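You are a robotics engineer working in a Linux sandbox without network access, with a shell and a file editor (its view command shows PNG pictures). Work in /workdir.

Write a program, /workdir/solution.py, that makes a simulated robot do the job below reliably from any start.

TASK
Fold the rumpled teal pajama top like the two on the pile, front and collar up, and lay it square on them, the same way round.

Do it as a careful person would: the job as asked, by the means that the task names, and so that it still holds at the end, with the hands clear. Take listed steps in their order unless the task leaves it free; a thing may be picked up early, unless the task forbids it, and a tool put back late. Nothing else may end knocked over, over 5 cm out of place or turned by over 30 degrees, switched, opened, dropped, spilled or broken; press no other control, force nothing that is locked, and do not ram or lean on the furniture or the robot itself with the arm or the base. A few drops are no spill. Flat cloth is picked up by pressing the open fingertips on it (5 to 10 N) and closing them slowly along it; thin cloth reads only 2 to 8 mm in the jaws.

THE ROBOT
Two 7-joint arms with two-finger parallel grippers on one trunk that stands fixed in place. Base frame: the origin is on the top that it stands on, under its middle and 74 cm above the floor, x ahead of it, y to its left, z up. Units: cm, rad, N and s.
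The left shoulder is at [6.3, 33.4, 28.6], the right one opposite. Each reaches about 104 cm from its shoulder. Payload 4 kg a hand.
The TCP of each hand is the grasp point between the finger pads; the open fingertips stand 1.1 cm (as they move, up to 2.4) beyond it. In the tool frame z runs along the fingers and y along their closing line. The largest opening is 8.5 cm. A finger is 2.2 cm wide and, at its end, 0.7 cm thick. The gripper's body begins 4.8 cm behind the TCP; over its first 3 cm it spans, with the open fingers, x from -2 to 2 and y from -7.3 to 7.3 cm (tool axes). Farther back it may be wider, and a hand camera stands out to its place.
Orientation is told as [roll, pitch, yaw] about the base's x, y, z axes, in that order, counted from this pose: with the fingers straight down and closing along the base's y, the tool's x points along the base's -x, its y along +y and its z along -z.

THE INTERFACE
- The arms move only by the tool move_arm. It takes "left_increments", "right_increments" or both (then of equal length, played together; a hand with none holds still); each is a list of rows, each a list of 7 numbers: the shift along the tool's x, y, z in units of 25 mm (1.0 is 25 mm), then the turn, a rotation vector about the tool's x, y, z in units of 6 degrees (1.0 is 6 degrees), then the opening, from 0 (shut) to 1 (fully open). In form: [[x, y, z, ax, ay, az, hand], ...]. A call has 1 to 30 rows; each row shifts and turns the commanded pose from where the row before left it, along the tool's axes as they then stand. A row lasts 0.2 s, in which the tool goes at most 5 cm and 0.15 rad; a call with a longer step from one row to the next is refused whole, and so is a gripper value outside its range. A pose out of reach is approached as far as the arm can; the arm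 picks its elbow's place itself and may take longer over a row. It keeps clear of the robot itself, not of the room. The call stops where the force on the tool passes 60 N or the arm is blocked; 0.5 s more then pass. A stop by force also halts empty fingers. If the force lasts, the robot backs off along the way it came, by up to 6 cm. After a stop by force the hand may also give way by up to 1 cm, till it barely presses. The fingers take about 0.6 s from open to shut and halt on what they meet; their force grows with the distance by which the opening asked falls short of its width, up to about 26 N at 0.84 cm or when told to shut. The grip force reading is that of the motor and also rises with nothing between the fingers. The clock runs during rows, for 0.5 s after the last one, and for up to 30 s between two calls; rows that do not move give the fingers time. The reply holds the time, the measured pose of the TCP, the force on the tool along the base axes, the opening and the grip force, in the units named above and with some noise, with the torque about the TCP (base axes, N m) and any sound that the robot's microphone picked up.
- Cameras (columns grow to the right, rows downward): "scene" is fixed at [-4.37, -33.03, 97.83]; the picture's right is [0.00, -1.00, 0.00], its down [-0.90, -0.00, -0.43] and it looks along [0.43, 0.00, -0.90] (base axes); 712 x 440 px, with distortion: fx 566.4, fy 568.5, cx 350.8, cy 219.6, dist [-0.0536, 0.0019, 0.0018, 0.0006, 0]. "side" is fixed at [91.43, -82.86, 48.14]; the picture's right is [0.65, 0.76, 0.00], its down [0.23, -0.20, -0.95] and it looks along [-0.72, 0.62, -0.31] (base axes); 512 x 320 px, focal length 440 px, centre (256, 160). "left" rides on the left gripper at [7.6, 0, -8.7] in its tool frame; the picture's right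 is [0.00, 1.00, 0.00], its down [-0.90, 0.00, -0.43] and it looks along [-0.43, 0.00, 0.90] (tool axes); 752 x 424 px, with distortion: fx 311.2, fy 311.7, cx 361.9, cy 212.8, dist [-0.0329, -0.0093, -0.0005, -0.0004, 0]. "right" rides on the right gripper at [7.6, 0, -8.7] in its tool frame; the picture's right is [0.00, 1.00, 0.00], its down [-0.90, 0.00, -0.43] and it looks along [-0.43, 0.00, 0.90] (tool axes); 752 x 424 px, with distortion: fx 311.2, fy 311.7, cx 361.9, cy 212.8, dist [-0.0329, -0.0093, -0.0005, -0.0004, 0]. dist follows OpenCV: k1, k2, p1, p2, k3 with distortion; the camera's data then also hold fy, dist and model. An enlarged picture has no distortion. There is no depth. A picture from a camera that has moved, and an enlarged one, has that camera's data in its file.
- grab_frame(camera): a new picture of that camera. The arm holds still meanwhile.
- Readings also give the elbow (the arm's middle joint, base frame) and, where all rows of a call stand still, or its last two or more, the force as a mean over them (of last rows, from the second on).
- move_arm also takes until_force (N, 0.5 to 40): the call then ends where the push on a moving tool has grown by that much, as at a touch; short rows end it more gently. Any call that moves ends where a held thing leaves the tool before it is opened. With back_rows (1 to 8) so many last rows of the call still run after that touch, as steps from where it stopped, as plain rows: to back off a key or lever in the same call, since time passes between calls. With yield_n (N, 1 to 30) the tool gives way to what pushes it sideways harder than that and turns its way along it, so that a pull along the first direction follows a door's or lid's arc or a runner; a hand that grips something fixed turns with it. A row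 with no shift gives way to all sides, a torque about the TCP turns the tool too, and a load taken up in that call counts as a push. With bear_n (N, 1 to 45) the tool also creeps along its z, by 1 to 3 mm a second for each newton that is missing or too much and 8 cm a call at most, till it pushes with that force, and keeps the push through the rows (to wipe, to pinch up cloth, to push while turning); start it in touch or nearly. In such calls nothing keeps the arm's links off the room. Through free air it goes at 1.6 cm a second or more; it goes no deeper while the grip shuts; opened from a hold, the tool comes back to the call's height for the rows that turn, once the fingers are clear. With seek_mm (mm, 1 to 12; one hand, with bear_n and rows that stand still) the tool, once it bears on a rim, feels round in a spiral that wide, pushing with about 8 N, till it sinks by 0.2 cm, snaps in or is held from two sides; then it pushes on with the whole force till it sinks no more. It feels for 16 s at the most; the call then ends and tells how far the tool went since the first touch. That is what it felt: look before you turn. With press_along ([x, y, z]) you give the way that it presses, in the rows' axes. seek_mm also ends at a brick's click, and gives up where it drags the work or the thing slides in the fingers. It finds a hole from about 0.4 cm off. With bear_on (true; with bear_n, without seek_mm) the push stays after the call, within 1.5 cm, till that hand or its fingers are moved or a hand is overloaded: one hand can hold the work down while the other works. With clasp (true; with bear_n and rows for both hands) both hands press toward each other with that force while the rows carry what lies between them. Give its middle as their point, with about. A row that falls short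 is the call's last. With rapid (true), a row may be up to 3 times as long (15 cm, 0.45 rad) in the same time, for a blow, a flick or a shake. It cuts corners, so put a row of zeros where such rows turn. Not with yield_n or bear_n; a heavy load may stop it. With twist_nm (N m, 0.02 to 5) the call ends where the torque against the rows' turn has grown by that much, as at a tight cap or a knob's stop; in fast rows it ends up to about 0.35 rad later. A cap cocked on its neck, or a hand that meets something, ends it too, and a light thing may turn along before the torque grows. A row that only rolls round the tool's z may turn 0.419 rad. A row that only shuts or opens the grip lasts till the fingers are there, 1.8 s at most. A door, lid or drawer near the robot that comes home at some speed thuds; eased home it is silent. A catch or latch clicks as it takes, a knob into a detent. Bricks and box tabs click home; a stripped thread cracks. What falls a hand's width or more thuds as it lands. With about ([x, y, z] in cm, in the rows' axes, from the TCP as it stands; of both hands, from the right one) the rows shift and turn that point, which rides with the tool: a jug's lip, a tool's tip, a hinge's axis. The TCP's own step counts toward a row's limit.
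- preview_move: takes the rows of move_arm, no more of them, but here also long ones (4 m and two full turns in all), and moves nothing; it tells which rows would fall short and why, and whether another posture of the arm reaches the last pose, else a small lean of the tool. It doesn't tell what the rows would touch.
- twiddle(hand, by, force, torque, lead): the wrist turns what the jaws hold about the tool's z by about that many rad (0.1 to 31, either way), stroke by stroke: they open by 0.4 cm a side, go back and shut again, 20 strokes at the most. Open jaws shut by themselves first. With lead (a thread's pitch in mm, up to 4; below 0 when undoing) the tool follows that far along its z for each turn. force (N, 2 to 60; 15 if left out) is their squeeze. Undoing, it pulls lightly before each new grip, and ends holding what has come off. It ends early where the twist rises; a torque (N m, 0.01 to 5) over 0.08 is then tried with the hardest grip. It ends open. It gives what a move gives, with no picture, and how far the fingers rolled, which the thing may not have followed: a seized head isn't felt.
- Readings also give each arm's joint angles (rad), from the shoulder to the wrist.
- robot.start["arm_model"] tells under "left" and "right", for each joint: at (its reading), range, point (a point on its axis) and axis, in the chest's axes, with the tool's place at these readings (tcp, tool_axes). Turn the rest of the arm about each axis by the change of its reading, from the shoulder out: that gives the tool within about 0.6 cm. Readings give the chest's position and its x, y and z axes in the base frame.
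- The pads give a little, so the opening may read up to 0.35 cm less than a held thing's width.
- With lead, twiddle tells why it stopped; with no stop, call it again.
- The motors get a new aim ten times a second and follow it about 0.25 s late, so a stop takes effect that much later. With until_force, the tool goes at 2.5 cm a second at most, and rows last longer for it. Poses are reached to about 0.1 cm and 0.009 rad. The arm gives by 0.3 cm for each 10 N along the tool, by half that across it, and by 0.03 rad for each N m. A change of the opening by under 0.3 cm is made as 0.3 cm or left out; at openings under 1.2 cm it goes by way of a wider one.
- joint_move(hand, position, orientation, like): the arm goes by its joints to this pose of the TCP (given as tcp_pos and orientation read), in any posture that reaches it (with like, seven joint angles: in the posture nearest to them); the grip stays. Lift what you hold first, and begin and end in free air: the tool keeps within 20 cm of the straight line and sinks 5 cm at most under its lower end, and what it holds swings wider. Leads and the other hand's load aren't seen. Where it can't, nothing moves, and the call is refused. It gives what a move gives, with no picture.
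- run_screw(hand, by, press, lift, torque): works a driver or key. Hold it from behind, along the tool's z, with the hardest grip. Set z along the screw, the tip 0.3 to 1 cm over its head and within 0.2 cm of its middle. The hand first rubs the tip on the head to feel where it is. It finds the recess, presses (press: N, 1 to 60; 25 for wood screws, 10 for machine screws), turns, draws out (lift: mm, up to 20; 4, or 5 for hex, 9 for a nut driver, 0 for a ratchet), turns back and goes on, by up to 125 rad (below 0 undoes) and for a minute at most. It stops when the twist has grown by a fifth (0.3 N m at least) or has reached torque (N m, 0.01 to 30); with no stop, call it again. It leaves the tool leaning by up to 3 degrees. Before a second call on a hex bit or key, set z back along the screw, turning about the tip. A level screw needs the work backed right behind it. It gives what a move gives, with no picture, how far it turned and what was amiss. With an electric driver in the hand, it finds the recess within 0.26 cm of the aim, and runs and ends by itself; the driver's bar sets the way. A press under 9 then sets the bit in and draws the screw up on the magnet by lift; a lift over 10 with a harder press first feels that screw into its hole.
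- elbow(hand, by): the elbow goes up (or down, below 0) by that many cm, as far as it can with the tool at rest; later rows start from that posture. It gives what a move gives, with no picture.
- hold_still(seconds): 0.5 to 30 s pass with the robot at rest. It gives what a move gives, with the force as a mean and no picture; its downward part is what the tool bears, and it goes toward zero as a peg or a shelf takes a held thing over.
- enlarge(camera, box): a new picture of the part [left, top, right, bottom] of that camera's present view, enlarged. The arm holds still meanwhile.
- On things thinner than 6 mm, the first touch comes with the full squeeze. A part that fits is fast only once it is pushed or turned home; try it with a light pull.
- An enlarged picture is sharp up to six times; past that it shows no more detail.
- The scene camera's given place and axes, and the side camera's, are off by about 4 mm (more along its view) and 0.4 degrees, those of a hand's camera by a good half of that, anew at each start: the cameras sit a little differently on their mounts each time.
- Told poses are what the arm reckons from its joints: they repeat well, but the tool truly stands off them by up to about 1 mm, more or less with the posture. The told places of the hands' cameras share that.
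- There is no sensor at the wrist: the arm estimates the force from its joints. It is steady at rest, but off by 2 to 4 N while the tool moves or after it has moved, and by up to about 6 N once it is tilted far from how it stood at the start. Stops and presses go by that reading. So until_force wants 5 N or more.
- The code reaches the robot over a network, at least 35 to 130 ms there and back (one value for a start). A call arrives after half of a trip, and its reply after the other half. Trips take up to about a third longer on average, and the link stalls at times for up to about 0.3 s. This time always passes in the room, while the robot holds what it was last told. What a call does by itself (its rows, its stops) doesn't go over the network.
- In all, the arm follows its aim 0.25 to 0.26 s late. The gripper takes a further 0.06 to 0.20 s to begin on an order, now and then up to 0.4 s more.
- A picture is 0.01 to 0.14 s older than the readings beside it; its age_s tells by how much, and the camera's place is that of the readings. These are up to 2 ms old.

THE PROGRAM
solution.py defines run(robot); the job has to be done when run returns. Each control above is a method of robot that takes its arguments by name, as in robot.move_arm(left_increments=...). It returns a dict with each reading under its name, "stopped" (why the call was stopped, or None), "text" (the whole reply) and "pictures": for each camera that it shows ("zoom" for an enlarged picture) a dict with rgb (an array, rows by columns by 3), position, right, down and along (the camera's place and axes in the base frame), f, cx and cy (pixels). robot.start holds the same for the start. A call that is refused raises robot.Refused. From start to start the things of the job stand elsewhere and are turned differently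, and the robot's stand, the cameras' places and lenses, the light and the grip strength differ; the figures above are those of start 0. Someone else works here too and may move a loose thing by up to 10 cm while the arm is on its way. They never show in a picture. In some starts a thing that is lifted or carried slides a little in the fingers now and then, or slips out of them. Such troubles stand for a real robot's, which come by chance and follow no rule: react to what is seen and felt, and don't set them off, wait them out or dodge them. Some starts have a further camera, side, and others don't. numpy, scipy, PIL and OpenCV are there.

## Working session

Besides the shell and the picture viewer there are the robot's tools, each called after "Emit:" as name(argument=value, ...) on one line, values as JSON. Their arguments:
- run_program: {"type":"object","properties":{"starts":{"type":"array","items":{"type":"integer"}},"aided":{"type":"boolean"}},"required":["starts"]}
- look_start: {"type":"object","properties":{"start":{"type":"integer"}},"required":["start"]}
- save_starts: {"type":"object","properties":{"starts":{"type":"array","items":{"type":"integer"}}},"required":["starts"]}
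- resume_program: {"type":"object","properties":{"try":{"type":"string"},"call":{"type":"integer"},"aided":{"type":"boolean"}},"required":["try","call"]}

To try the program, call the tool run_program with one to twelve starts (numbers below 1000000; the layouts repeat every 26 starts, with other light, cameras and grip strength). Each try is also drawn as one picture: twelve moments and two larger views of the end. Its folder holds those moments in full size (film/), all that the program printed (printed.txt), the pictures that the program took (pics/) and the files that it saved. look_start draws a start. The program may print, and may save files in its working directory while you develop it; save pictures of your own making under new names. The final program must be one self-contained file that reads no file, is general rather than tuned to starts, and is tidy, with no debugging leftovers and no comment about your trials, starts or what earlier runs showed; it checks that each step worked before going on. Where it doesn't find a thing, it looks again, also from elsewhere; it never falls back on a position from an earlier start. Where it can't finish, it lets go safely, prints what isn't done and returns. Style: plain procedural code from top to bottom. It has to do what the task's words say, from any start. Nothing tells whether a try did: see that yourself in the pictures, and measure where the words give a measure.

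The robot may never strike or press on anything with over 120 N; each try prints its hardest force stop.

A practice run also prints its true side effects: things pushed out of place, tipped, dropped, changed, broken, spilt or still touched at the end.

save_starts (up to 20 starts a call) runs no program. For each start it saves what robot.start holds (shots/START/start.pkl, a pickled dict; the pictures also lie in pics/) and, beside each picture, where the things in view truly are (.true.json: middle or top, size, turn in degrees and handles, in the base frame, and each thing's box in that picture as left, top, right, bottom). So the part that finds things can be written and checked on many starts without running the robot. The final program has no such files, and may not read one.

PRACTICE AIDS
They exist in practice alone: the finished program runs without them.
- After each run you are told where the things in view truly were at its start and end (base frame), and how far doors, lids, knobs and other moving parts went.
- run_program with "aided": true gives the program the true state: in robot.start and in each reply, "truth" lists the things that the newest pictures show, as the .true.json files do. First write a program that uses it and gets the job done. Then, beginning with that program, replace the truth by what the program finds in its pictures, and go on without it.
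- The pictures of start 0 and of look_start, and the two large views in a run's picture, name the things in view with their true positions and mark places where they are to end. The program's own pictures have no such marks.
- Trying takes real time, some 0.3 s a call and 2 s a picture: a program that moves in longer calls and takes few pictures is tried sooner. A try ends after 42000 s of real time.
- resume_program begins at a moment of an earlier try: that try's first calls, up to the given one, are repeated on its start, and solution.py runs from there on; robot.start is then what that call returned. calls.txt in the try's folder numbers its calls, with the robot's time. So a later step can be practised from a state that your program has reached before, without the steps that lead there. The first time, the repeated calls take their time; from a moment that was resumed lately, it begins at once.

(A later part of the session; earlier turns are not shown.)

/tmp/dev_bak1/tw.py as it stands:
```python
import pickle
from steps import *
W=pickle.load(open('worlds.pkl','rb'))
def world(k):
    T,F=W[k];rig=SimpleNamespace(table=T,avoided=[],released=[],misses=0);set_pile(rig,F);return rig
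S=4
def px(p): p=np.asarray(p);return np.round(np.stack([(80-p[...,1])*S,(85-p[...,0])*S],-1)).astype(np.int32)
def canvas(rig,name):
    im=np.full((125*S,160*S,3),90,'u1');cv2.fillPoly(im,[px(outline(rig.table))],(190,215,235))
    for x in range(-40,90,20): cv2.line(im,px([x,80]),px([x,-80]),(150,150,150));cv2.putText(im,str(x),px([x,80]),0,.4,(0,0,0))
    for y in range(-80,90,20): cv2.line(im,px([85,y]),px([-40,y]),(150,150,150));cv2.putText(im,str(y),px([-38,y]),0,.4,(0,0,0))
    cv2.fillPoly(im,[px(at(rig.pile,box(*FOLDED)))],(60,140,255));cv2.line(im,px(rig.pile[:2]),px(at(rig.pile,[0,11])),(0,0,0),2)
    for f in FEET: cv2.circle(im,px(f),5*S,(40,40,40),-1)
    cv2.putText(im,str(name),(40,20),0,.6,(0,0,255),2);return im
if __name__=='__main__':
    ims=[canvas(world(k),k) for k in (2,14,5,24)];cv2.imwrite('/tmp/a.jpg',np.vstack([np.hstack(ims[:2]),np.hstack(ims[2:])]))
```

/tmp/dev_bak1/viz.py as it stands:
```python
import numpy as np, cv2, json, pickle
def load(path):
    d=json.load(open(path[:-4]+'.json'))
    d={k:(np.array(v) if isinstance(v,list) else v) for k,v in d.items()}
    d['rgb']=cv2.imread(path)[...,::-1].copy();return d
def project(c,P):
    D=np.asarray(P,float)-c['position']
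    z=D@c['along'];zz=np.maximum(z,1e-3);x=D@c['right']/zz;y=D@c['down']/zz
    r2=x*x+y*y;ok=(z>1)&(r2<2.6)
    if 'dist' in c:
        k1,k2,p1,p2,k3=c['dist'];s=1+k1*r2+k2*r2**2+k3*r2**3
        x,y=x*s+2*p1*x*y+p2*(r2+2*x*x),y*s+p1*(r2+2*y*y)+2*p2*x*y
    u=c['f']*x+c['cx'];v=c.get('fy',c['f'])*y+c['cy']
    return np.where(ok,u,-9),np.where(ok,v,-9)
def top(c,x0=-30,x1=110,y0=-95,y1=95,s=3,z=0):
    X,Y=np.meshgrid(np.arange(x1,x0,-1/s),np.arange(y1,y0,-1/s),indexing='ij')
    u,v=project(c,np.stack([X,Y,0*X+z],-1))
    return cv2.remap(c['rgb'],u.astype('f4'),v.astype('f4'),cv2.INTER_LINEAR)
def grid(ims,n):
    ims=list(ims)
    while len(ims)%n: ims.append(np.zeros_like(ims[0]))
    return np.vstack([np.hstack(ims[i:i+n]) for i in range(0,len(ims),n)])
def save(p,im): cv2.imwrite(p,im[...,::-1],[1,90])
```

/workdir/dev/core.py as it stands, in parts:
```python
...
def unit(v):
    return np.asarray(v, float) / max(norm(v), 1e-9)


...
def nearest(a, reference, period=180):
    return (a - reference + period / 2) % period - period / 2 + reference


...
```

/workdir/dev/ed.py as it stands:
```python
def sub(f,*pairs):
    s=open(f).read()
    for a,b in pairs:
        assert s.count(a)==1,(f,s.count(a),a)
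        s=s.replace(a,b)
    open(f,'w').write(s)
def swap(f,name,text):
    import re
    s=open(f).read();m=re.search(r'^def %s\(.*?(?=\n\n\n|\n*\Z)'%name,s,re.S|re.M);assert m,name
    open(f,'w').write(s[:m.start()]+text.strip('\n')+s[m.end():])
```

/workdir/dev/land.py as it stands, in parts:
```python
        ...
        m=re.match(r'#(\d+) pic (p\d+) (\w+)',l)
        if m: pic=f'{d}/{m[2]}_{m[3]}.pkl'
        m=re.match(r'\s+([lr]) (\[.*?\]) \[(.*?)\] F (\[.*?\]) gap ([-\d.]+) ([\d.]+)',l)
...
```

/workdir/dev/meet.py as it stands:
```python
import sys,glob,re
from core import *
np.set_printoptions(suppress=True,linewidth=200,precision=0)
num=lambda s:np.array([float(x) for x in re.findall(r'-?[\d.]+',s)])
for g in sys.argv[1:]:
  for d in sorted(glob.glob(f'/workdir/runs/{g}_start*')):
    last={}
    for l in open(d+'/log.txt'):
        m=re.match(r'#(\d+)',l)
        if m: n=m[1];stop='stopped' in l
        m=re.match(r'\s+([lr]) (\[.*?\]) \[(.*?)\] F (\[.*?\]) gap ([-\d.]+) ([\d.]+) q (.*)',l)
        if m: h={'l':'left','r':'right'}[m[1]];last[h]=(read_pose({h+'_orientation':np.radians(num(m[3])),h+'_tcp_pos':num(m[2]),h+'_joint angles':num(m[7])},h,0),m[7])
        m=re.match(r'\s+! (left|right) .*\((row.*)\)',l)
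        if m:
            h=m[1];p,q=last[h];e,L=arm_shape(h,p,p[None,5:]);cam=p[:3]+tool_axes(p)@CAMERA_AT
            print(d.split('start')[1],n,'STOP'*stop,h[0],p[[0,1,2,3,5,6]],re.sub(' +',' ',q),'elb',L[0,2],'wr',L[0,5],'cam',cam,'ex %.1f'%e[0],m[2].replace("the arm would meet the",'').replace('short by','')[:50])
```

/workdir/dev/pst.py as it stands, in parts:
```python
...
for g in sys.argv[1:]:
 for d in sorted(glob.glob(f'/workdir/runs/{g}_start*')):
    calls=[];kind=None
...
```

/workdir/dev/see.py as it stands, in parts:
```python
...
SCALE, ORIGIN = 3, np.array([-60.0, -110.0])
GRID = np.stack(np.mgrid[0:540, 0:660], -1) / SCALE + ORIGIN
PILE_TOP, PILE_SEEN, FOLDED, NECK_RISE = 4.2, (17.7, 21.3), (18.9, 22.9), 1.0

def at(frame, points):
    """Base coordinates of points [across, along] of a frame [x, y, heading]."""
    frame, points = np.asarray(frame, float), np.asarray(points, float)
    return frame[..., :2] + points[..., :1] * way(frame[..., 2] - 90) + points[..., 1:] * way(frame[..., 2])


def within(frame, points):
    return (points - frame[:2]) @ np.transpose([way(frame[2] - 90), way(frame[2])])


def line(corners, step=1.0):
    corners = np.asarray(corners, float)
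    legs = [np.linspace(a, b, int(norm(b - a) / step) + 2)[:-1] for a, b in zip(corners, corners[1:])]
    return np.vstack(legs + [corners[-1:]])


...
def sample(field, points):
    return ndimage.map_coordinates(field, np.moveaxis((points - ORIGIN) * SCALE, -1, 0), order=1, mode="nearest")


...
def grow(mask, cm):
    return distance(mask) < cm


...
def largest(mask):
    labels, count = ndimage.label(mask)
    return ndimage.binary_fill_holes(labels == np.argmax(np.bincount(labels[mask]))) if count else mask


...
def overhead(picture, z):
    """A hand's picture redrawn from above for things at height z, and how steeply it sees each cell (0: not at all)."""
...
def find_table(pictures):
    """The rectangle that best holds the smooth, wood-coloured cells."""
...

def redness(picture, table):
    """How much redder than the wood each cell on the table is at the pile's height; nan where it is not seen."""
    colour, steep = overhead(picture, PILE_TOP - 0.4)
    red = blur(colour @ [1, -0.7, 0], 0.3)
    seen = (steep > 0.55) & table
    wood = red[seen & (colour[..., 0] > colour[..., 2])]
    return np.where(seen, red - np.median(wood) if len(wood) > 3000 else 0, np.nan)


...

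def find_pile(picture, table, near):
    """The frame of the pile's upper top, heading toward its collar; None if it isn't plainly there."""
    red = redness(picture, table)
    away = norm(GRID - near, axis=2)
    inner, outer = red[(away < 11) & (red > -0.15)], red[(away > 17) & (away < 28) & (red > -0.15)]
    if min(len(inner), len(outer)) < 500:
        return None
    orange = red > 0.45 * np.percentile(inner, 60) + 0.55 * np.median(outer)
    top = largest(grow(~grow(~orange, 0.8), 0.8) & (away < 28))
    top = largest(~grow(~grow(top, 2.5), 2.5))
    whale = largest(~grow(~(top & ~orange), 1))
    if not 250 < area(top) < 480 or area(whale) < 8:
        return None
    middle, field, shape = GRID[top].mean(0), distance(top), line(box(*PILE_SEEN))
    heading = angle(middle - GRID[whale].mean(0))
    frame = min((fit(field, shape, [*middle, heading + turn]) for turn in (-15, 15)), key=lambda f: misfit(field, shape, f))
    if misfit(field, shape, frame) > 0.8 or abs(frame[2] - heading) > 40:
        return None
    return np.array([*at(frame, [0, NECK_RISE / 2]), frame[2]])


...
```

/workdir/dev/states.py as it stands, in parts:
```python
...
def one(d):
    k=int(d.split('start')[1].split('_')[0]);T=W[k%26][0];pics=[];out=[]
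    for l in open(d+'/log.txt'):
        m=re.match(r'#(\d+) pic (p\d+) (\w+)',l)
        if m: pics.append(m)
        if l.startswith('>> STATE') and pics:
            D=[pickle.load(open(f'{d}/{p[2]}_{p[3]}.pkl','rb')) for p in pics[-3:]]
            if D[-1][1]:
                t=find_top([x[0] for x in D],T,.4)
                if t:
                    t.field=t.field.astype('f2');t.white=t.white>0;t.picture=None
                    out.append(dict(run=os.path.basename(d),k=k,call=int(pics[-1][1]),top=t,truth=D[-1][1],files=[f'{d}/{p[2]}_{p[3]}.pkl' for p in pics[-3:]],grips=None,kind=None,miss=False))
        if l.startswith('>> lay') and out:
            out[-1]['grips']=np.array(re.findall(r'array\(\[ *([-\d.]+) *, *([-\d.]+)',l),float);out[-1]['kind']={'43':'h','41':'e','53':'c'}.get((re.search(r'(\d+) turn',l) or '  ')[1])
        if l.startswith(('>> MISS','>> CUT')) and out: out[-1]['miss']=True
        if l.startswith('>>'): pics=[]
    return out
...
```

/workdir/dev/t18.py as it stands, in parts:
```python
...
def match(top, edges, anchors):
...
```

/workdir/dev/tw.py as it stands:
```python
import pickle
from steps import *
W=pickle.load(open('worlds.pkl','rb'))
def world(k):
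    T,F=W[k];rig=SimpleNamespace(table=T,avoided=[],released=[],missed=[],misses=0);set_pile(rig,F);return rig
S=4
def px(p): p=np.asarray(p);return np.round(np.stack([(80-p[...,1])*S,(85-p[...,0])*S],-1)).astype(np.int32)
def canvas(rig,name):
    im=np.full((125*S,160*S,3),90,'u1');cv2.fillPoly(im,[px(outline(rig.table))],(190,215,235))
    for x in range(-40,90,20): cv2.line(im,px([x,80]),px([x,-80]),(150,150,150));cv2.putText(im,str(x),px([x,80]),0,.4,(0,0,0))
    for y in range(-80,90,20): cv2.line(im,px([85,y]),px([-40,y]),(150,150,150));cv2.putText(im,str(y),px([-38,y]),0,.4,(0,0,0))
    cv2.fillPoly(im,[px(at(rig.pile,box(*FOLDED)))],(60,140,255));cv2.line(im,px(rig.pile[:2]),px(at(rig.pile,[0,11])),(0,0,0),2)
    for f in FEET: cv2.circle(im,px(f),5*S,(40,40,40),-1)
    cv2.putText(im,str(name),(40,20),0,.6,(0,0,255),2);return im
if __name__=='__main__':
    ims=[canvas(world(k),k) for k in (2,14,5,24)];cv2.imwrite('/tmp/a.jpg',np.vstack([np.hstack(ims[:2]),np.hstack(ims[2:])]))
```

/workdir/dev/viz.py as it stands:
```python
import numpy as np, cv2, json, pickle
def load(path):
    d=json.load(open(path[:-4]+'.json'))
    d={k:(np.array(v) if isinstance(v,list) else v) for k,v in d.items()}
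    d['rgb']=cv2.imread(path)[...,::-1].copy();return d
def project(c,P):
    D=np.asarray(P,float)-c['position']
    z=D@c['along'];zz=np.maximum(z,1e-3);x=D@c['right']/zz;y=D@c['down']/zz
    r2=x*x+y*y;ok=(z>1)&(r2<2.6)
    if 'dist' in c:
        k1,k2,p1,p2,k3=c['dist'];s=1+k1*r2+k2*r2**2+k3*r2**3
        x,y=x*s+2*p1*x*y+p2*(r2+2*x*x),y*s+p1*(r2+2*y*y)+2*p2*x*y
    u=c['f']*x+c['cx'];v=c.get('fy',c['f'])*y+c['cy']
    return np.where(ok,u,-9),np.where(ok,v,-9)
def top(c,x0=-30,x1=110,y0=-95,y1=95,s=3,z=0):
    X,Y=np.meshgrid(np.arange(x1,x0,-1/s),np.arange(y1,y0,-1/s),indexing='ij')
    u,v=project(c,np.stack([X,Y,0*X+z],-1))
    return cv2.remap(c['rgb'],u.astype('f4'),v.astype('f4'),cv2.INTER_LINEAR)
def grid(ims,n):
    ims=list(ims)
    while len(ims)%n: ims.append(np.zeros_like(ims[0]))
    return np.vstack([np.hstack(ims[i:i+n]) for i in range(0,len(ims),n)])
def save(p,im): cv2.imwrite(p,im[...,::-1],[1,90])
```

View /tmp/a.jpg

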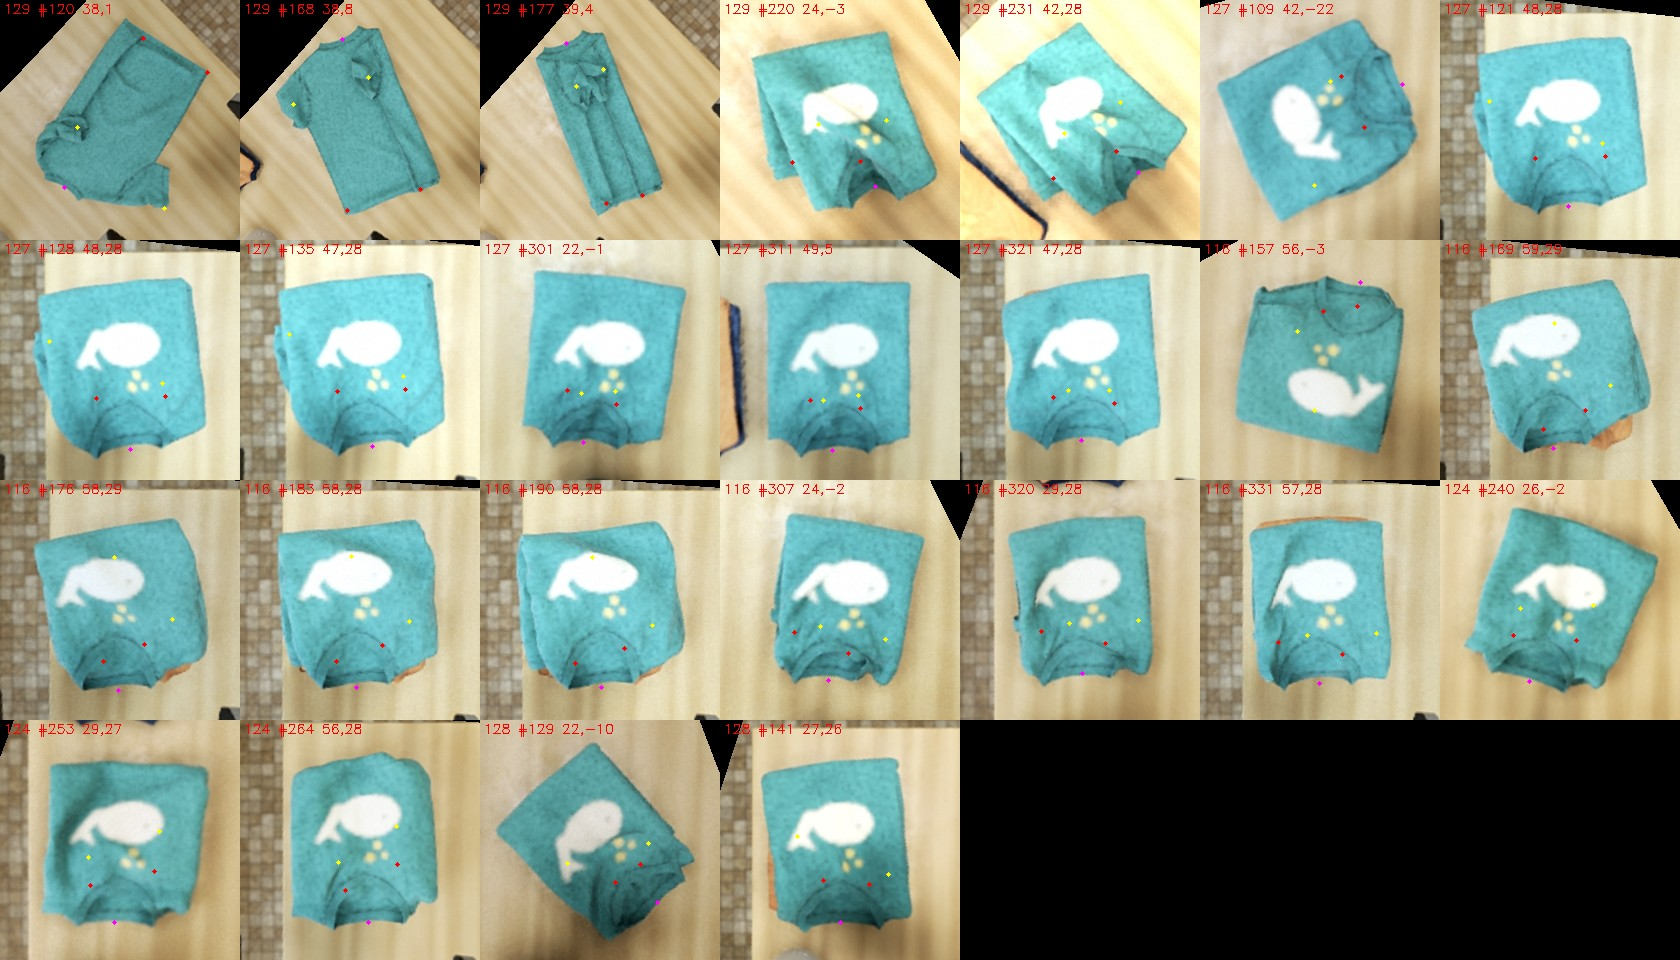

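```bash
cd /workdir/dev; awk '/^#184 /{p=1} /^#221 /{p=0} p' /workdir/runs/056_start129/log.txt | sed -E 's/ F \[[^]]*\] gap [0-9. ]*//; s/\(\+.*rows\) real [0-9]*s//' | cut -c1-170 | paste -sd' ' | sed 's/ #/\n#/g; s/  */ /g; s/REFUSED joint_move it found no way there; nothing moved/REF/g' | cut -c1-260; python3 meet.py 056
```

```text
#184 move_arm t=660.8 l [5.74, 9.53, 23.13] [ 2. 5. 111.]q [ 1. -0.2 -0.5 2.3 -0.1 0.9 -0.2] r [18.5, -21.74, 23.11] [ -3. 4. -69.]q [ 0.6 -0.2 0.1 2.3 -0.1 1.1 1.4]
#185 joint_move t=665.9 r [30.06, -61.67, 34.28] [ -0. 15. 130.]q [-0.9 -0. 0. 1.8 -0. 1.1 0. ]
#186 joint_move t=670.6 l [24.97, 43.74, 35.09] [ 0. 10. -151.]q [-0.6 -0.4 -0. 2. -0. 1.3 0. ]
#187 move_arm t=672.0 l [24.97, 43.75, 35.09] [ 0. 10. -151.]q [-0.6 -0.4 -0. 2. -0. 1.3 0. ]
#188 pic p27 left [[18.3, -5.8, 0.7], [18.2, 3.5, 1.6], [23.4, -0.1, 0.9], [24.0, -9.4, 0.9]] neck [14.9, -7.9, 1.4] open 0.31 top 5.1 >> pile [27.33 45.1 ] None {'name': 'folded pajama top', 'centre': [27.3, 45.3, 3.1], 'size': [18.9, 22.9, 2.1], 'yaw': 136.0
#189 joint_move t=673.9 l [19.48, 48.08, 35.24] [ -0. 8. -132.]q [-1. -0.4 -0.1 2. -0. 1.4 0.1]
#190 move_arm t=674.8 l [19.52, 48.11, 35.27] [ -0. 9. -132.]q [-1. -0.4 -0.1 2. -0. 1.4 0.1]
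#191 pic p28 left [[18.3, -5.8, 0.7], [18.2, 3.5, 1.6], [23.4, -0.1, 0.9], [24.0, -9.4, 0.9]] neck [14.9, -7.9, 1.4] open 0.31 top 5.1 >> pile [27.33 45.1 ] None {'name': 'folded pajama top', 'centre': [27.3, 45.3, 3.1], 'size': [18.9, 22.9, 2.1], 'yaw': 136.0
#192 joint_move t=677.5 r [43.41, -70.32, 41.64] [ 0. 14. 135.]q [-0.8 0.3 0. 1.1 -0. 1.4 0. ]
#193 joint_move t=680.5 l [43.42, 70.34, 41.63] [ 0. 14. -135.]q [-0.8 0.3 -0. 1.1 0. 1.4 -0. ]
#194 joint_move t=681.3 l [43.38, 70.33, 41.63] [ 0. 14. -135.]q [-0.8 0.3 -0. 1.1 0. 1.4 -0. ]
#195 move_arm t=682.3 l [43.39, 70.33, 41.63] [ 0. 14. -135.]q [-0.8 0.3 -0. 1.1 0. 1.4 -0. ]
#196 pic p29 left [[18.3, -5.8, 0.7], [18.2, 3.5, 1.6], [23.4, -0.1, 0.9], [24.0, -9.4, 0.9]] neck [14.9, -7.9, 1.4] open 0.31 top 5.1
#197 joint_move t=686.6 l [66.53, 27.74, 41.73] [ -0. 14. 175.]q [ 0.3 0.6 0.4 0.8 -0.3 1.6 0.1]
#198 move_arm t=687.6 l [66.54, 27.72, 41.71] [ -0. 14. 175.]q [ 0.3 0.6 0.4 0.8 -0.3 1.6 0.1]
#199 pic p30 left [[18.3, -5.8, 0.7], [18.2, 3.5, 1.6], [23.4, -0.1, 0.9], [24.0, -9.4, 0.9]] neck [14.9, -7.9, 1.4] open 0.31 top 5.1
#200 joint_move t=690.6 l [31.99, 7.03, 41.7] [ 0. 14. 135.]q [ 0.6 -0.1 -0.2 1.6 -0. 1.4 0. ]
#201 move_arm t=691.6 l [32.03, 7.03, 41.7] [ 0. 14. 135.]q [ 0.6 -0.1 -0.2 1.6 -0. 1.4 0. ]
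#202 pic p31 left [[18.3, -5.8, 0.7], [18.2, 3.5, 1.6], [23.4, -0.1, 0.9], [24.0, -9.4, 0.9]] neck [14.9, -7.9, 1.4] open 0.31 top 5.1
#203 joint_move t=696.5 l [43.44, 70.29, 41.69] [ 0. 14. -135.]q [-0.8 0.3 -0. 1.1 -0. 1.4 0. ]
#204 joint_move t=697.4 r [43.36, -70.33, 41.64] [ 0. 14. 135.]q [-0.8 0.3 0. 1.1 -0. 1.4 0. ]
#205 move_arm t=698.8 r [43.36, -70.33, 41.63] [ 0. 14. 135.]q [-0.8 0.3 0. 1.1 -0. 1.4 0. ]
#206 pic p32 right [[18.3, -5.8, 0.7], [18.2, 3.5, 1.6], [23.4, -0.1, 0.9], [24.0, -9.4, 0.9]] neck [14.9, -7.9, 1.4] open 0.31 top 5.1
#207 joint_move t=702.4 r [66.64, -27.68, 41.69] [ 0. 15. -175.]q [ 0.3 0.6 0.4 0.8 -0.3 1.6 0.1]
#208 move_arm t=703.3 r [66.62, -27.71, 41.7] [ 0. 15. -175.]q [ 0.3 0.6 0.4 0.8 -0.3 1.6 0.1]
#209 pic p33 right [[18.3, -5.8, 0.7], [18.2, 3.5, 1.6], [23.4, -0.1, 0.9], [24.0, -9.4, 0.9]] neck [14.9, -7.9, 1.4] open 0.31 top 5.1
#210 joint_move t=706.2 r [32.02, -6.92, 41.73] [ 0. 14. -135.]q [ 0.6 -0.1 -0.2 1.6 -0. 1.4 0. ]
#211 move_arm t=707.2 r [32.06, -6.95, 41.7] [ -0. 14. -135.]q [ 0.6 -0. -0.2 1.6 -0. 1.4 0. ]
#212 pic p34 right [[18.3, -5.8, 0.7], [18.2, 3.5, 1.6], [23.4, -0.1, 0.9], [24.0, -9.4, 0.9]] neck [14.9, -7.9, 1.4] open 0.31 top 5.1
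#213 joint_move t=711.5 r [43.3, -70.36, 41.66] [ -0. 15. 135.]q [-0.8 0.3 0. 1.1 -0. 1.4 0. ]
#214 joint_move t=714.2 r [30.11, -61.62, 34.26] [ 0. 15. 130.]q [-1. -0. -0.1 1.8 -0. 1.1 0. ]
#215 joint_move t=717.2 l [21.78, 42.13, 35.54] [ -0. 7. -149.]q [-0.6 -0.4 -0. 2. -0. 1.4 0. ]
#216 move_arm t=718.1 l [21.82, 42.16, 35.55] [ -0. 7. -149.]q [-0.6 -0.4 -0. 2. -0. 1.4 0. ]
#217 pic p35 left [[18.3, -5.8, 0.7], [18.2, 3.5, 1.6], [23.4, -0.1, 0.9], [24.0, -9.4, 0.9]] neck [14.9, -7.9, 1.4] open 0.31 top 5.1 >> pile [22. 42.33] [ 26.82 44.99 -139.99] {'name': 'folded pajama top', 'centre': [27.3, 45.3, 3.1], 'size': [18.9, 22.9, 2.
#218 joint_move t=723.1 l [22.73, 3.56, 34.71] [ -0. 14. 120.]q [ 1. -0.1 -0.1 1.9 -0. 1.1 0. ]
#219 move_arm t=724.1 l [22.76, 3.58, 34.69] [ -0. 14. 120.]q [ 1. -0.1 -0.1 1.9 -0. 1.1 0. ]
#220 pic p36 left [[18.3, -5.8, 0.7], [18.2, 3.5, 1.6], [23.4, -0.1, 0.9], [24.0, -9.4, 0.9]] neck [14.9, -7.9, 1.4] open 0.31 top 5.1 >> STACK mid [23.91 -3.03] 1.2 [ 23.26 -2.75 193.31] [19.9 23.26] out 1.58 on pile [-34.28 33.42] -26.7 collar -2.75 >> error
106 52  r [ 18. -22.  15. 300.  -1.   3.] [ 0.2 -0.2 -0.4 2.5 -0.2 0.8 1.6] elb [  1. -37.  70.] wr [ 19. -23.  49.] cam [ 15. -16.  27.] ex 0.8 row 1:  other arm;  1.4 cm and 0.0 rad
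106 197  r [  2.  13.   2. 205.  -4.   1.] [-1.3 -0.7 -2.7 1.8 -0.6 0.7 -0.7] elb [ 5. -6. 61.] wr [ 4. 12. 36.] cam [ 9. 16. 13.] ex 0.0 row 5:  robot's body;  2.9 cm and 0.07 rad
128 72  r [  3. -28.  32. 264.   3.  -3.] [ 1.9 -0.6 -0.1 2.1 -0. 1.7 -0.4] elb [ 18. -53.  64.] wr [  2. -26.  65.] cam [  4. -20.  43.] ex 7.3 row 6:  robot's body;  1.0 cm and 0.052 rad
129 129  r [ 64.  -9.   5. 325.   0.   0.] [ 3.1 -1.4 1.6 1.1 1.4 1.6 1.5] elb [ 38. -20.  52.] wr [64. -9. 39.] cam [58. -4. 16.] ex 0.0 row 12: joint 1 at its end (1 is at the shoulder);
129 131  r [ 64.  -9.   7. 325.   0.   0.] [ 3.1 -1.3 1.7 1.1 1.3 1.6 1.6] elb [ 38. -20.  53.] wr [64. -9. 40.] cam [58. -4. 18.] ex 0.0 row 4: joint 1 at its end (1 is at the shoulder); 
129 335  l [ 21.   0.  59. 184.   8. -13.] [ 0.9 0.1 -0.4 0.7 0.1 2. -1.3] elb [ 7. 29. 71.] wr [16.  8. 92.] cam [27.  3. 71.] ex 3.5 row 4: joint 6 at its end (1 is at the shoulder); 
```

```bash
cd /workdir/dev; cat > t20.py <<'E'
import glob,re,sys,os
from tw import *
import viz,see
np.set_printoptions(suppress=True,precision=1,linewidth=200)
def cases(g='0*'):
    seen=set()
    for d in sorted(glob.glob(f'/workdir/runs/{g}_start*')):
        if not os.path.exists(d+'/log.txt'): continue
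        k=int(d.split('start')[1].split('_')[0]);pic=None
        for l in open(d+'/log.txt'):
            m=re.match(r'#(\d+) pic (p\d+) (\w+)',l)
            if m: pic=f'{d}/{m[2]}_{m[3]}.pkl'
            m=re.match(r">> pile \[ *([-\d.]+) +([-\d.]+) *\].*(\{.*\})",l)
            if m and pic:
                T=eval(m[3]);near=np.array([float(m[1]),float(m[2])]);true=np.array([*T['centre'][:2],T['yaw']+90])
                if norm(near-true[:2])<12 and (k,m[1]) not in seen: seen.add((k,m[1]));yield k,pic,near,true
if __name__=='__main__':
    ims=[];o=[]
    for k,pic,near,true in cases():
        c=pickle.load(open(pic,'rb'))[0];T=W[k%26][0]|(norm(GRID-true[:2],axis=2)<15);f=find_pile(c,T,near)
        e=None if f is None else np.array([*within(true,f[:2]),nearest(f[2]-true[2],0,360)]);o.append(f'{k} {e}')
        if e is None or abs(e[2])>1.6 or abs(e[:2]).max()>.8:
            sl=tuple(slice(int((near[i]-28-ORIGIN[i])*3),int((near[i]-28-ORIGIN[i])*3)+168) for i in (0,1))
            col=np.exp(overhead(c,3.8)[0])[sl]-4;red=np.nan_to_num(redness(c,T))[sl]
            t=np.vstack([col,np.dstack([np.clip(red*600+80,0,255)]*3)]).astype('u1');t=cv2.resize(t,None,fx=1.5,fy=1.5);cv2.putText(t,f'{k} {e}',(3,13),0,.45,(255,0,0),2);ims.append(t)
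    print(' | '.join(o));viz.save('/tmp/a.jpg',viz.grid(ims,6))
E
python3 t20.py
```

```text
0 [-0.1  0.5  0.7] | 0 [-0.   0.5  0.8] | 1 [0.1 0.2 0.9] | 1 [0.  0.  0.4] | 15 [-0.6  0.2  0.1] | 4 [ 0.4 -0.3  0.6] | 1 [0.1 0.1 0.8] | 10 [-0.   0.4  0.2] | 14 [ 0.1 -0.1  0.6] | 2 [-0.1 -0.   0.9] | 23 [ 0.4 -0.5  0.2] | 24 [ 0.1 -0.5 -0.2] | 25 [-0.1 -0.3  0.2] | 25 [-0.1 -0.3  0.3] | 25 [-0.  -0.3  0. ] | 4 [ 0.4 -0.3  0.4] | 4 [ 0.4 -0.3  0.3] | 5 [0.  0.3 1.3] | 6 [-0.   0.8  0.1] | 6 [-0.   0.8 -0. ] | 6 [ 0.   0.8 -0.6] | 52 [0.1 0.3 0.1] | 52 [0.1 0.2 0.4] | 52 None | 54 [ 0.1 -0.1  0.5] | 55 [-0.   0.7  0.4] | 55 [-0.   0.5  0.7] | 55 [0.  0.5 0.7] | 55 None | 57 [-0.   0.4  0.1] | 58 [0.  0.4 0.1] | 58 [ 0.1  0.5 -0.6] | 58 [ 0.1  0.5 -0.5] | 59 [0.2 0.3 0.6] | 64 [0.3 0.1 1. ] | 64 [ 0.3 -0.   0.8] | 64 [ 0.3 -0.1  1.3] | 64 None | 68 [-0.2  0.6  0.1] | 68 [-0.2  0.4  0.2] | 68 [-0.2  0.4 -0. ] | 68 None | 69 [ 0.2 -0.1  0.8] | 69 [ 0.3 -0.2  0.9] | 71 [0.1 0.  0.7] | 75 [0.6 0.2 0. ] | 75 [ 0.6  0.2 -0.1] | 75 [0.6 0.1 0. ] | 75 None | 76 [ 0.2  0.3 -0.1] | 52 [ 0.2  0.3 -0.1] | 52 [0.2 0.2 0.5] | 52 None | 101 [ 0.1 -0.   0.6] | 101 [ 0.1 -0.1  0.6] | 101 [ 0.1 -0.1  0.8] | 102 [ 0.1 -0.   0.5] | 102 [ 0.1 -0.   0.4] | 103 [-0.1  0.4 -0.1] | 103 [-0.1  0.3  0.3] | 103 [-0.1  0.3  0.2] | 103 [-0.1  0.3  0.2] | 80 [-0.4  0.3  0.8] | 81 [0.2 0.2 0.7] | 81 [0.1 0.  1.4] | 83 [0.2 0.6 0.8] | 83 [0.2 0.6 0.4] | 84 [-0.   0.7  0. ] | 84 [0.1 0.6 0.2] | 84 [0.  0.6 0.2] | 87 [-0.2  0.3  0.1] | 87 [-0.2  0.3  0.6] | 92 [0.3 0.2 1. ] | 92 [0.3 0.  0.7] | 94 [-0.1  0.6  0.8] | 94 [-0.1  0.5  0. ] | 95 [ 0.1 -0.4  0.7] | 95 [ 0.1 -0.4  0.7] | 97 [ 0.2  0.4 -0. ] | 97 [0.2 0.3 0.3] | 97 [0.2 0.4 0.3] | 97 [0.1 0.3 0.3] | 97 [0.1 0.4 0.6] | 97 [0.1 0.4 0.3] | 106 [ 0.2 -0.1  0.3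] | 116 [ 0.2 -0.3  0.5] | 116 [ 0.2 -0.4 -0.1] | 116 [ 0.2 -0.4  0.5] | 116 [ 0.2 -0.4  0.5] | 118 [ 0.2 -0.2  0.6] | 118 [ 0.2 -0.2  0.8] | 118 [ 0.2 -0.2  0.6] | 118 [ 0.2 -0.2  0.7] | 118 [ 0.2 -0.2  0.7] | 118 [ 0.2 -0.2  0.7] | 123 [0.  0.2 1.1] | 124 [ 0.2  0.4 -0.2] | 124 [0.2 0.3 0.2] | 124 [0.2 0.3 0.7] | 127 [ 0.  -0.1  0.7] | 127 [-0.  -0.1  0.8] | 127 [-0.  -0.1  1.5] | 127 [ 0.  -0.1  0.9] | 128 [-0.2  0.4  0.7] | 128 [-0.2  0.3  0.7] | 129 [-0.2  0.1 -1.2] | 129 None | 129 None | 129 [-0.2 -0.1 -0.7]
```

View /tmp/a.jpg

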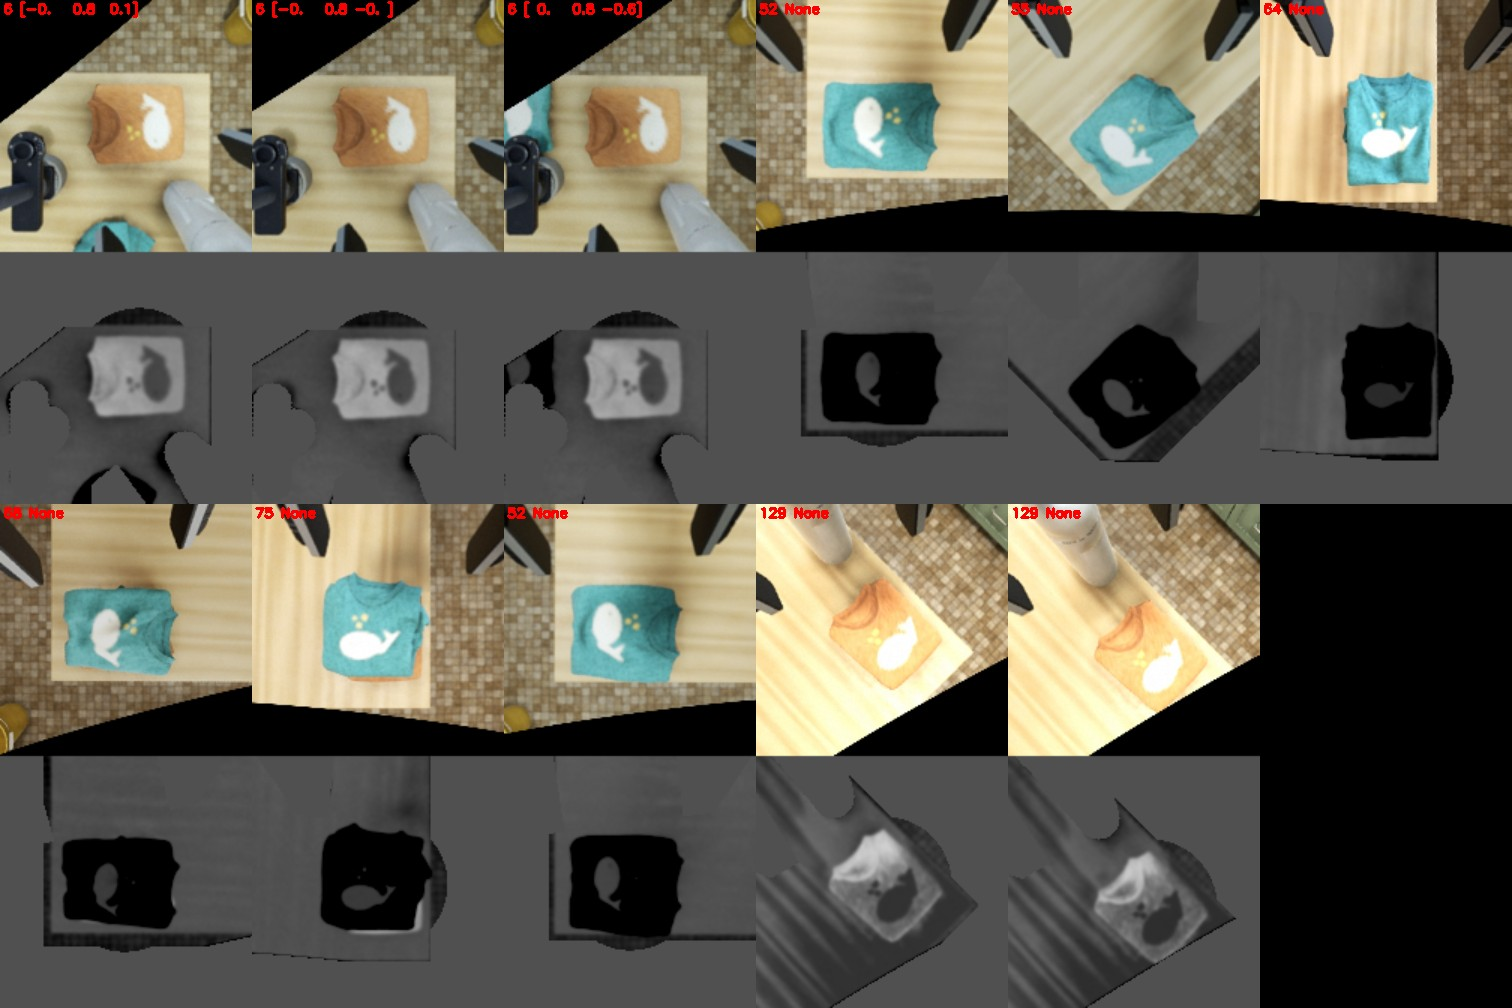

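```bash
cd /workdir/dev; cat > t21.py <<'E'
from t20 import *
d='/workdir/runs/056_start129';P=[pickle.load(open(f,'rb'))[0] for f in sorted(glob.glob(d+'/p0[1-6]_*'))];T=find_table(P);pickle.dump(T,open('/tmp/T129.pkl','wb'))
ims=[]
for k,pic,near,true in cases('056'):
    if k!=129: continue
    c=pickle.load(open(pic,'rb'))[0];red=redness(c,T);away=norm(GRID-near,axis=2)
    inner, outer = red[(away < 11) & (red > -0.15)], red[(away > 17) & (away < 28) & (red > -0.15)]
    orange = red > 0.45 * np.percentile(inner, 60) + 0.55 * np.median(outer);print(np.percentile(inner,[30,40,50,60,80])*100,np.percentile(outer,[20,50,80,95])*100,find_pile(c,T,near))
    top = largest(grow(~grow(~orange, 0.8), 0.8) & (away < 28));top = largest(~grow(~grow(top, 2.5), 2.5))
    sl=tuple(slice(int((near[i]-22-ORIGIN[i])*3),int((near[i]-22-ORIGIN[i])*3)+132) for i in (0,1))
    col=np.exp(overhead(c,3.8)[0])[sl]-4
    ims.append(cv2.resize(np.vstack([col*(0.6+.4*np.isfinite(red)[sl][...,None]),np.dstack([orange[sl],top[sl],top[sl]])*255]).astype('u1'),None,fx=2.5,fy=2.5))
viz.save('/tmp/a.jpg',viz.grid(ims,4))
E
python3 t21.py
```

```text
[-1.2  0.1  2.1  3.8  9.4] [-4.4 -1.7  0.7  1.7] [  27.3   45.1 -135.2]
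[ 1.3  2.9  3.9  5.5 13.9] [-5.  -2.4  0.8  2.9] None
[-0.3  1.   2.2  3.7  8.8] [-5.3 -2.5  0.4  2.4] [  26.8   45.  -140. ]
[ 1.1  4.7  5.9  7.1 12.7] [-6.3 -0.3  0.6  1. ] [  27.5   45.2 -134.7]
```

View /tmp/a.jpg

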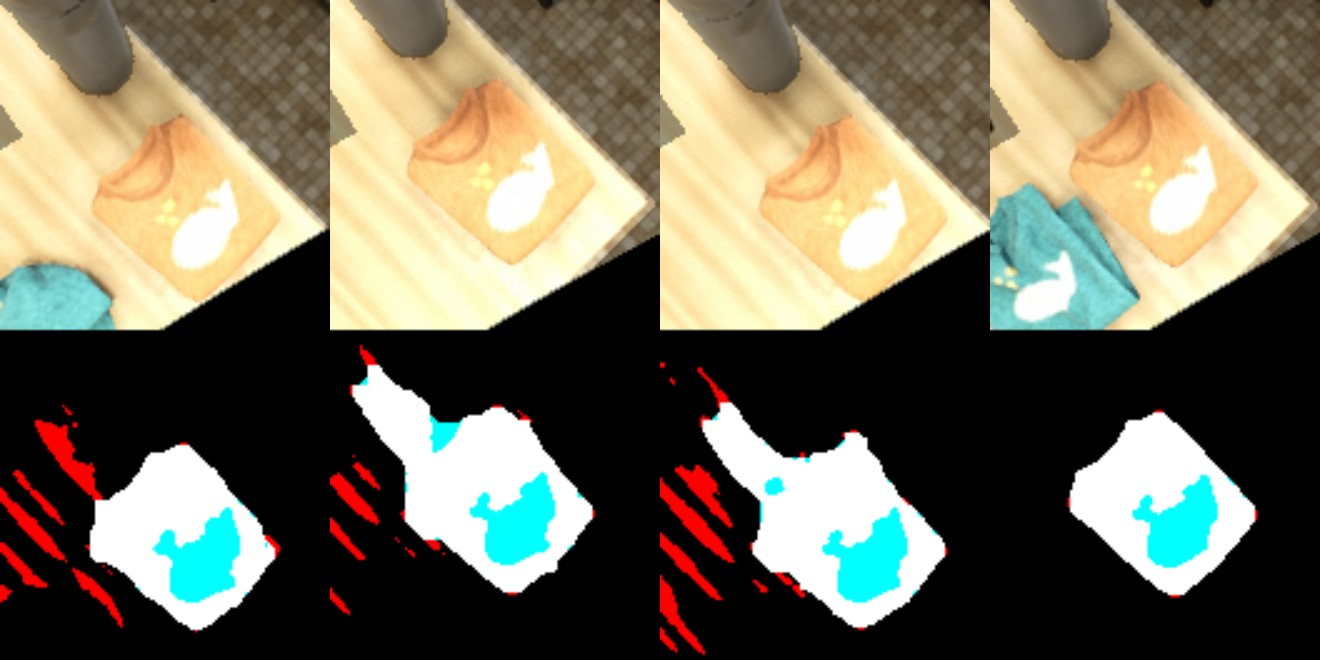

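```bash
cd /workdir/dev; cat > t22.py <<'E'
from t20 import *
A,B=np.meshgrid(np.arange(-14,14,.05),np.arange(15,-15,-.05));acc=0;n=0
for k,pic,near,true in cases('05*'):
    c=pickle.load(open(pic,'rb'))[0];T=W[k%26][0]|(norm(GRID-true[:2],axis=2)<15)
    if find_pile(c,T,near) is None: continue
    acc=acc+sample(np.clip(np.nan_to_num(redness(c,T)),-.03,1),at(true,np.dstack([A,B])));n+=1
acc/=n;im=cv2.cvtColor(np.clip(acc*1000+40,0,255).astype('u1'),cv2.COLOR_GRAY2BGR);im[abs(acc-np.median(acc[200:260,150:400])/2)<.006]=(0,0,255)
for a in range(-12,13,2): cv2.line(im,(280+a*20,0),(280+a*20,600),(120,60,0));cv2.putText(im,str(a),(280+a*20,595),0,.35,(0,255,255))
for a in range(-14,15,2): cv2.line(im,(0,300-a*20),(560,300-a*20),(120,60,0));cv2.putText(im,str(a),(0,300-a*20),0,.35,(0,255,255))
cv2.imwrite('/tmp/a.jpg',im)
E
python3 t22.py
```

```text
(no output)
```

View /tmp/a.jpg

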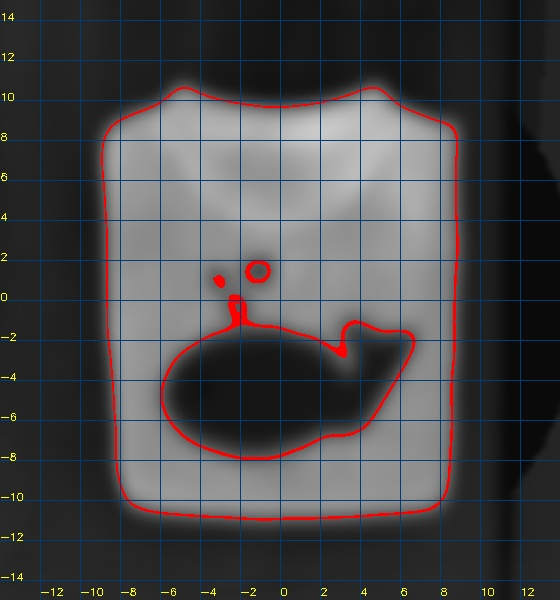

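```bash
cd /workdir/dev; cat ed.py; cat > /tmp/e.py <<'E'
from ed import *
swap('see.py','find_pile','''def find_pile(picture, table, near):
    """The frame of the pile's upper top, heading toward its collar; None if it isn't plainly there."""
    red = np.maximum(np.nan_to_num(redness(picture, table)), -0.06)

    def contrasts(frames, width):
        inside, outside = (sample(red, at(frames[:, None], PILE_EDGE * scale)) for scale in (1 - width, 1 + width))
        chest, whale = (sample(red, at(frames[:, None], line([(-3, b), (3, b)]))).mean(1) for b in (4.7, -4.7))
        return np.tanh((inside - outside) / 0.1), np.tanh((chest - whale) / 0.03)
    frame = np.array([*near, 0])
    for step, turn, width in ((1.7, 12, 0.2), (0.4, 1, 0.1), (0.1, 0.2, 0.05)):
        frames = frame + np.mgrid[-7:8, -7:8, -15:15].reshape(3, -1).T * [step, step, turn]
        edge, whale = contrasts(frames, width)
        frame = frames[np.argmax(edge.mean(1) + 0.2 * whale)]
    edge, whale = contrasts(frame[None], 0.1)
    return frame if np.mean(edge > 0.15) > 0.85 and whale[0] > 0.8 else None
''')
sub('see.py',('PILE_TOP, PILE_SEEN, FOLDED, NECK_RISE = 4.2, (17.7, 21.3), (18.9, 22.9), 1.0','PILE_TOP, FOLDED, NECK_RISE = 4.2, (18.9, 22.9), 1.0'),
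('def redness(picture, table):','''PILE_EDGE = line([(0, 9.7), (4.8, 10.5), (8.8, 8.7), (8.3, -10.8), (-8.3, -10.8), (-8.8, 8.7), (-4.8, 10.5), (0, 9.7)])


def redness(picture, table):'''))
E
PYTHONPATH=. python3 /tmp/e.py; cat > t23.py <<'E'
from t20 import *
import time
from multiprocessing import Pool
def one(a):
    k,pic,near,true=a
    c=pickle.load(open(pic,'rb'))[0];T=pickle.load(open('/tmp/T129.pkl','rb')) if k==129 else W[k%26][0]|(norm(GRID-true[:2],axis=2)<14);out=[]
    for gain in (1,1.35,.55):
        c2=dict(c,rgb=np.clip(c['rgb']*float(gain),0,255).astype('u1'));f=find_pile(c2,T,near)
        out.append(np.full(3,np.nan) if f is None else np.array([*within(true,f[:2]),nearest(f[2]-true[2],0,360)]))
    false=find_pile(c,T,true[:2]+28*unit(np.array([15,0])-true[:2]))
    return k,np.array(out),false
t=time.time();R=Pool(2).map(one,list(cases()));print((time.time()-t)/len(R)/2)
E=np.array([r[1] for r in R]);np.set_printoptions(precision=2)
for g in range(3): print('none',[r[0] for r in R if np.isnan(r[1][g,0])],'mean',np.nanmean(E[:,g],0),'max',np.nanmax(abs(E[:,g]),0))
print([r[1][0] for r in R if r[0]==129]);print('false',[(r[0],r[2]) for r in R if r[2] is not None])
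E
python3 t23.py
```

```text
def sub(f,*pairs):
    s=open(f).read()
    for a,b in pairs:
        assert s.count(a)==1,(f,s.count(a),a)
        s=s.replace(a,b)
    open(f,'w').write(s)
def swap(f,name,text):
    import re
    s=open(f).read();m=re.search(r'^def %s\(.*?(?=\n\n\n|\n*\Z)'%name,s,re.S|re.M);assert m,name
    open(f,'w').write(s[:m.start()]+text.strip('\n')+s[m.end():])
0.2232368331436717
none [52, 55, 64, 68, 75, 52] mean [ 0.09 -0.    0.51] max [0.63 0.7  1.6 ]
none [0, 14, 24, 25, 4, 5, 52, 55, 58, 58, 64, 64, 68, 69, 71, 75, 75, 75, 75, 76, 52, 102, 103, 80, 81, 84, 95, 97, 97, 97, 97, 97, 116, 118, 118, 123, 124, 127, 127, 127, 127, 128, 129, 129, 129, 129] mean [-0.1  -0.09  0.96] max [0.88 0.87 5.6 ]
none [52, 55, 64, 68, 75, 52] mean [ 0.09 -0.    0.5 ] max [0.63 0.7  1.6 ]
[array([-0.24, -0.23,  0.8 ]), array([-0.31, -0.3 ,  0.6 ]), array([-0.26, -0.16,  0.  ]), array([-0.24, -0.22,  0.6 ])]
false []
```

```bash
cd /workdir/dev; cp see.py /tmp/see0.py; for w in "1, -0.6, -0.25" "1, -0.6, -0.4" "1, -0.3, -0.5"; do for c in 0.06 0.15; do sed "s/\[1, -0.7, 0\]/[$w]/; s/table)), -0.06)/table)), -$c)/" /tmp/see0.py > see.py; echo "== $w $c"; python3 t23.py | sed -n '2,3p;6p' | cut -c1-250; done; done; cp /tmp/see0.py see.py; ls /workdir/shots | tr '\n' ' '
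```

```text
== 1, -0.6, -0.25 0.06
none [52, 55, 64, 68, 75, 52] mean [0.09 0.02 0.57] max [0.63 0.73 1.4 ]
none [52, 55, 64, 68, 75, 52, 102, 118] mean [-0.02 -0.08  0.87] max [0.74 0.77 6.2 ]
false []
== 1, -0.6, -0.25 0.15
none [52, 55, 64, 68, 75, 52] mean [0.09 0.02 0.58] max [0.63 0.73 1.6 ]
none [52, 55, 64, 68, 75, 52, 102, 118] mean [-0.02 -0.08  0.87] max [0.74 0.77 6.2 ]
false []
== 1, -0.6, -0.4 0.06
none [52, 55, 64, 68, 75, 52] mean [0.08 0.03 0.66] max [0.63 0.83 1.6 ]
none [52, 55, 64, 68, 75, 52, 102] mean [-0.   -0.07  0.93] max [0.74 0.77 6.4 ]
false []
== 1, -0.6, -0.4 0.15
none [52, 55, 64, 68, 75, 52] mean [0.08 0.03 0.66] max [0.63 0.83 1.6 ]
none [52, 55, 64, 68, 75, 52, 102, 102] mean [ 0.   -0.07  0.91] max [0.74 0.77 6.4 ]
false []
== 1, -0.3, -0.5 0.06
none [52, 55, 64, 68, 75, 52] mean [0.1  0.04 0.58] max [0.63 0.83 1.4 ]
none [52, 55, 64, 68, 75, 52, 102] mean [ 0.03 -0.05  0.86] max [0.67 0.77 6.2 ]
false []
== 1, -0.3, -0.5 0.15
none [52, 55, 64, 68, 75, 52] mean [0.09 0.04 0.57] max [0.63 0.83 1.4 ]
none [52, 55, 64, 68, 75, 52, 102] mean [ 0.02 -0.06  0.85] max [0.67 0.77 6.2 ]
false []
0 1 10 11 12 13 14 15 16 17 18 19 2 20 21 22 23 24 25 26 27 28 29 3 30 31 4 5 6 7 8 9 
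```

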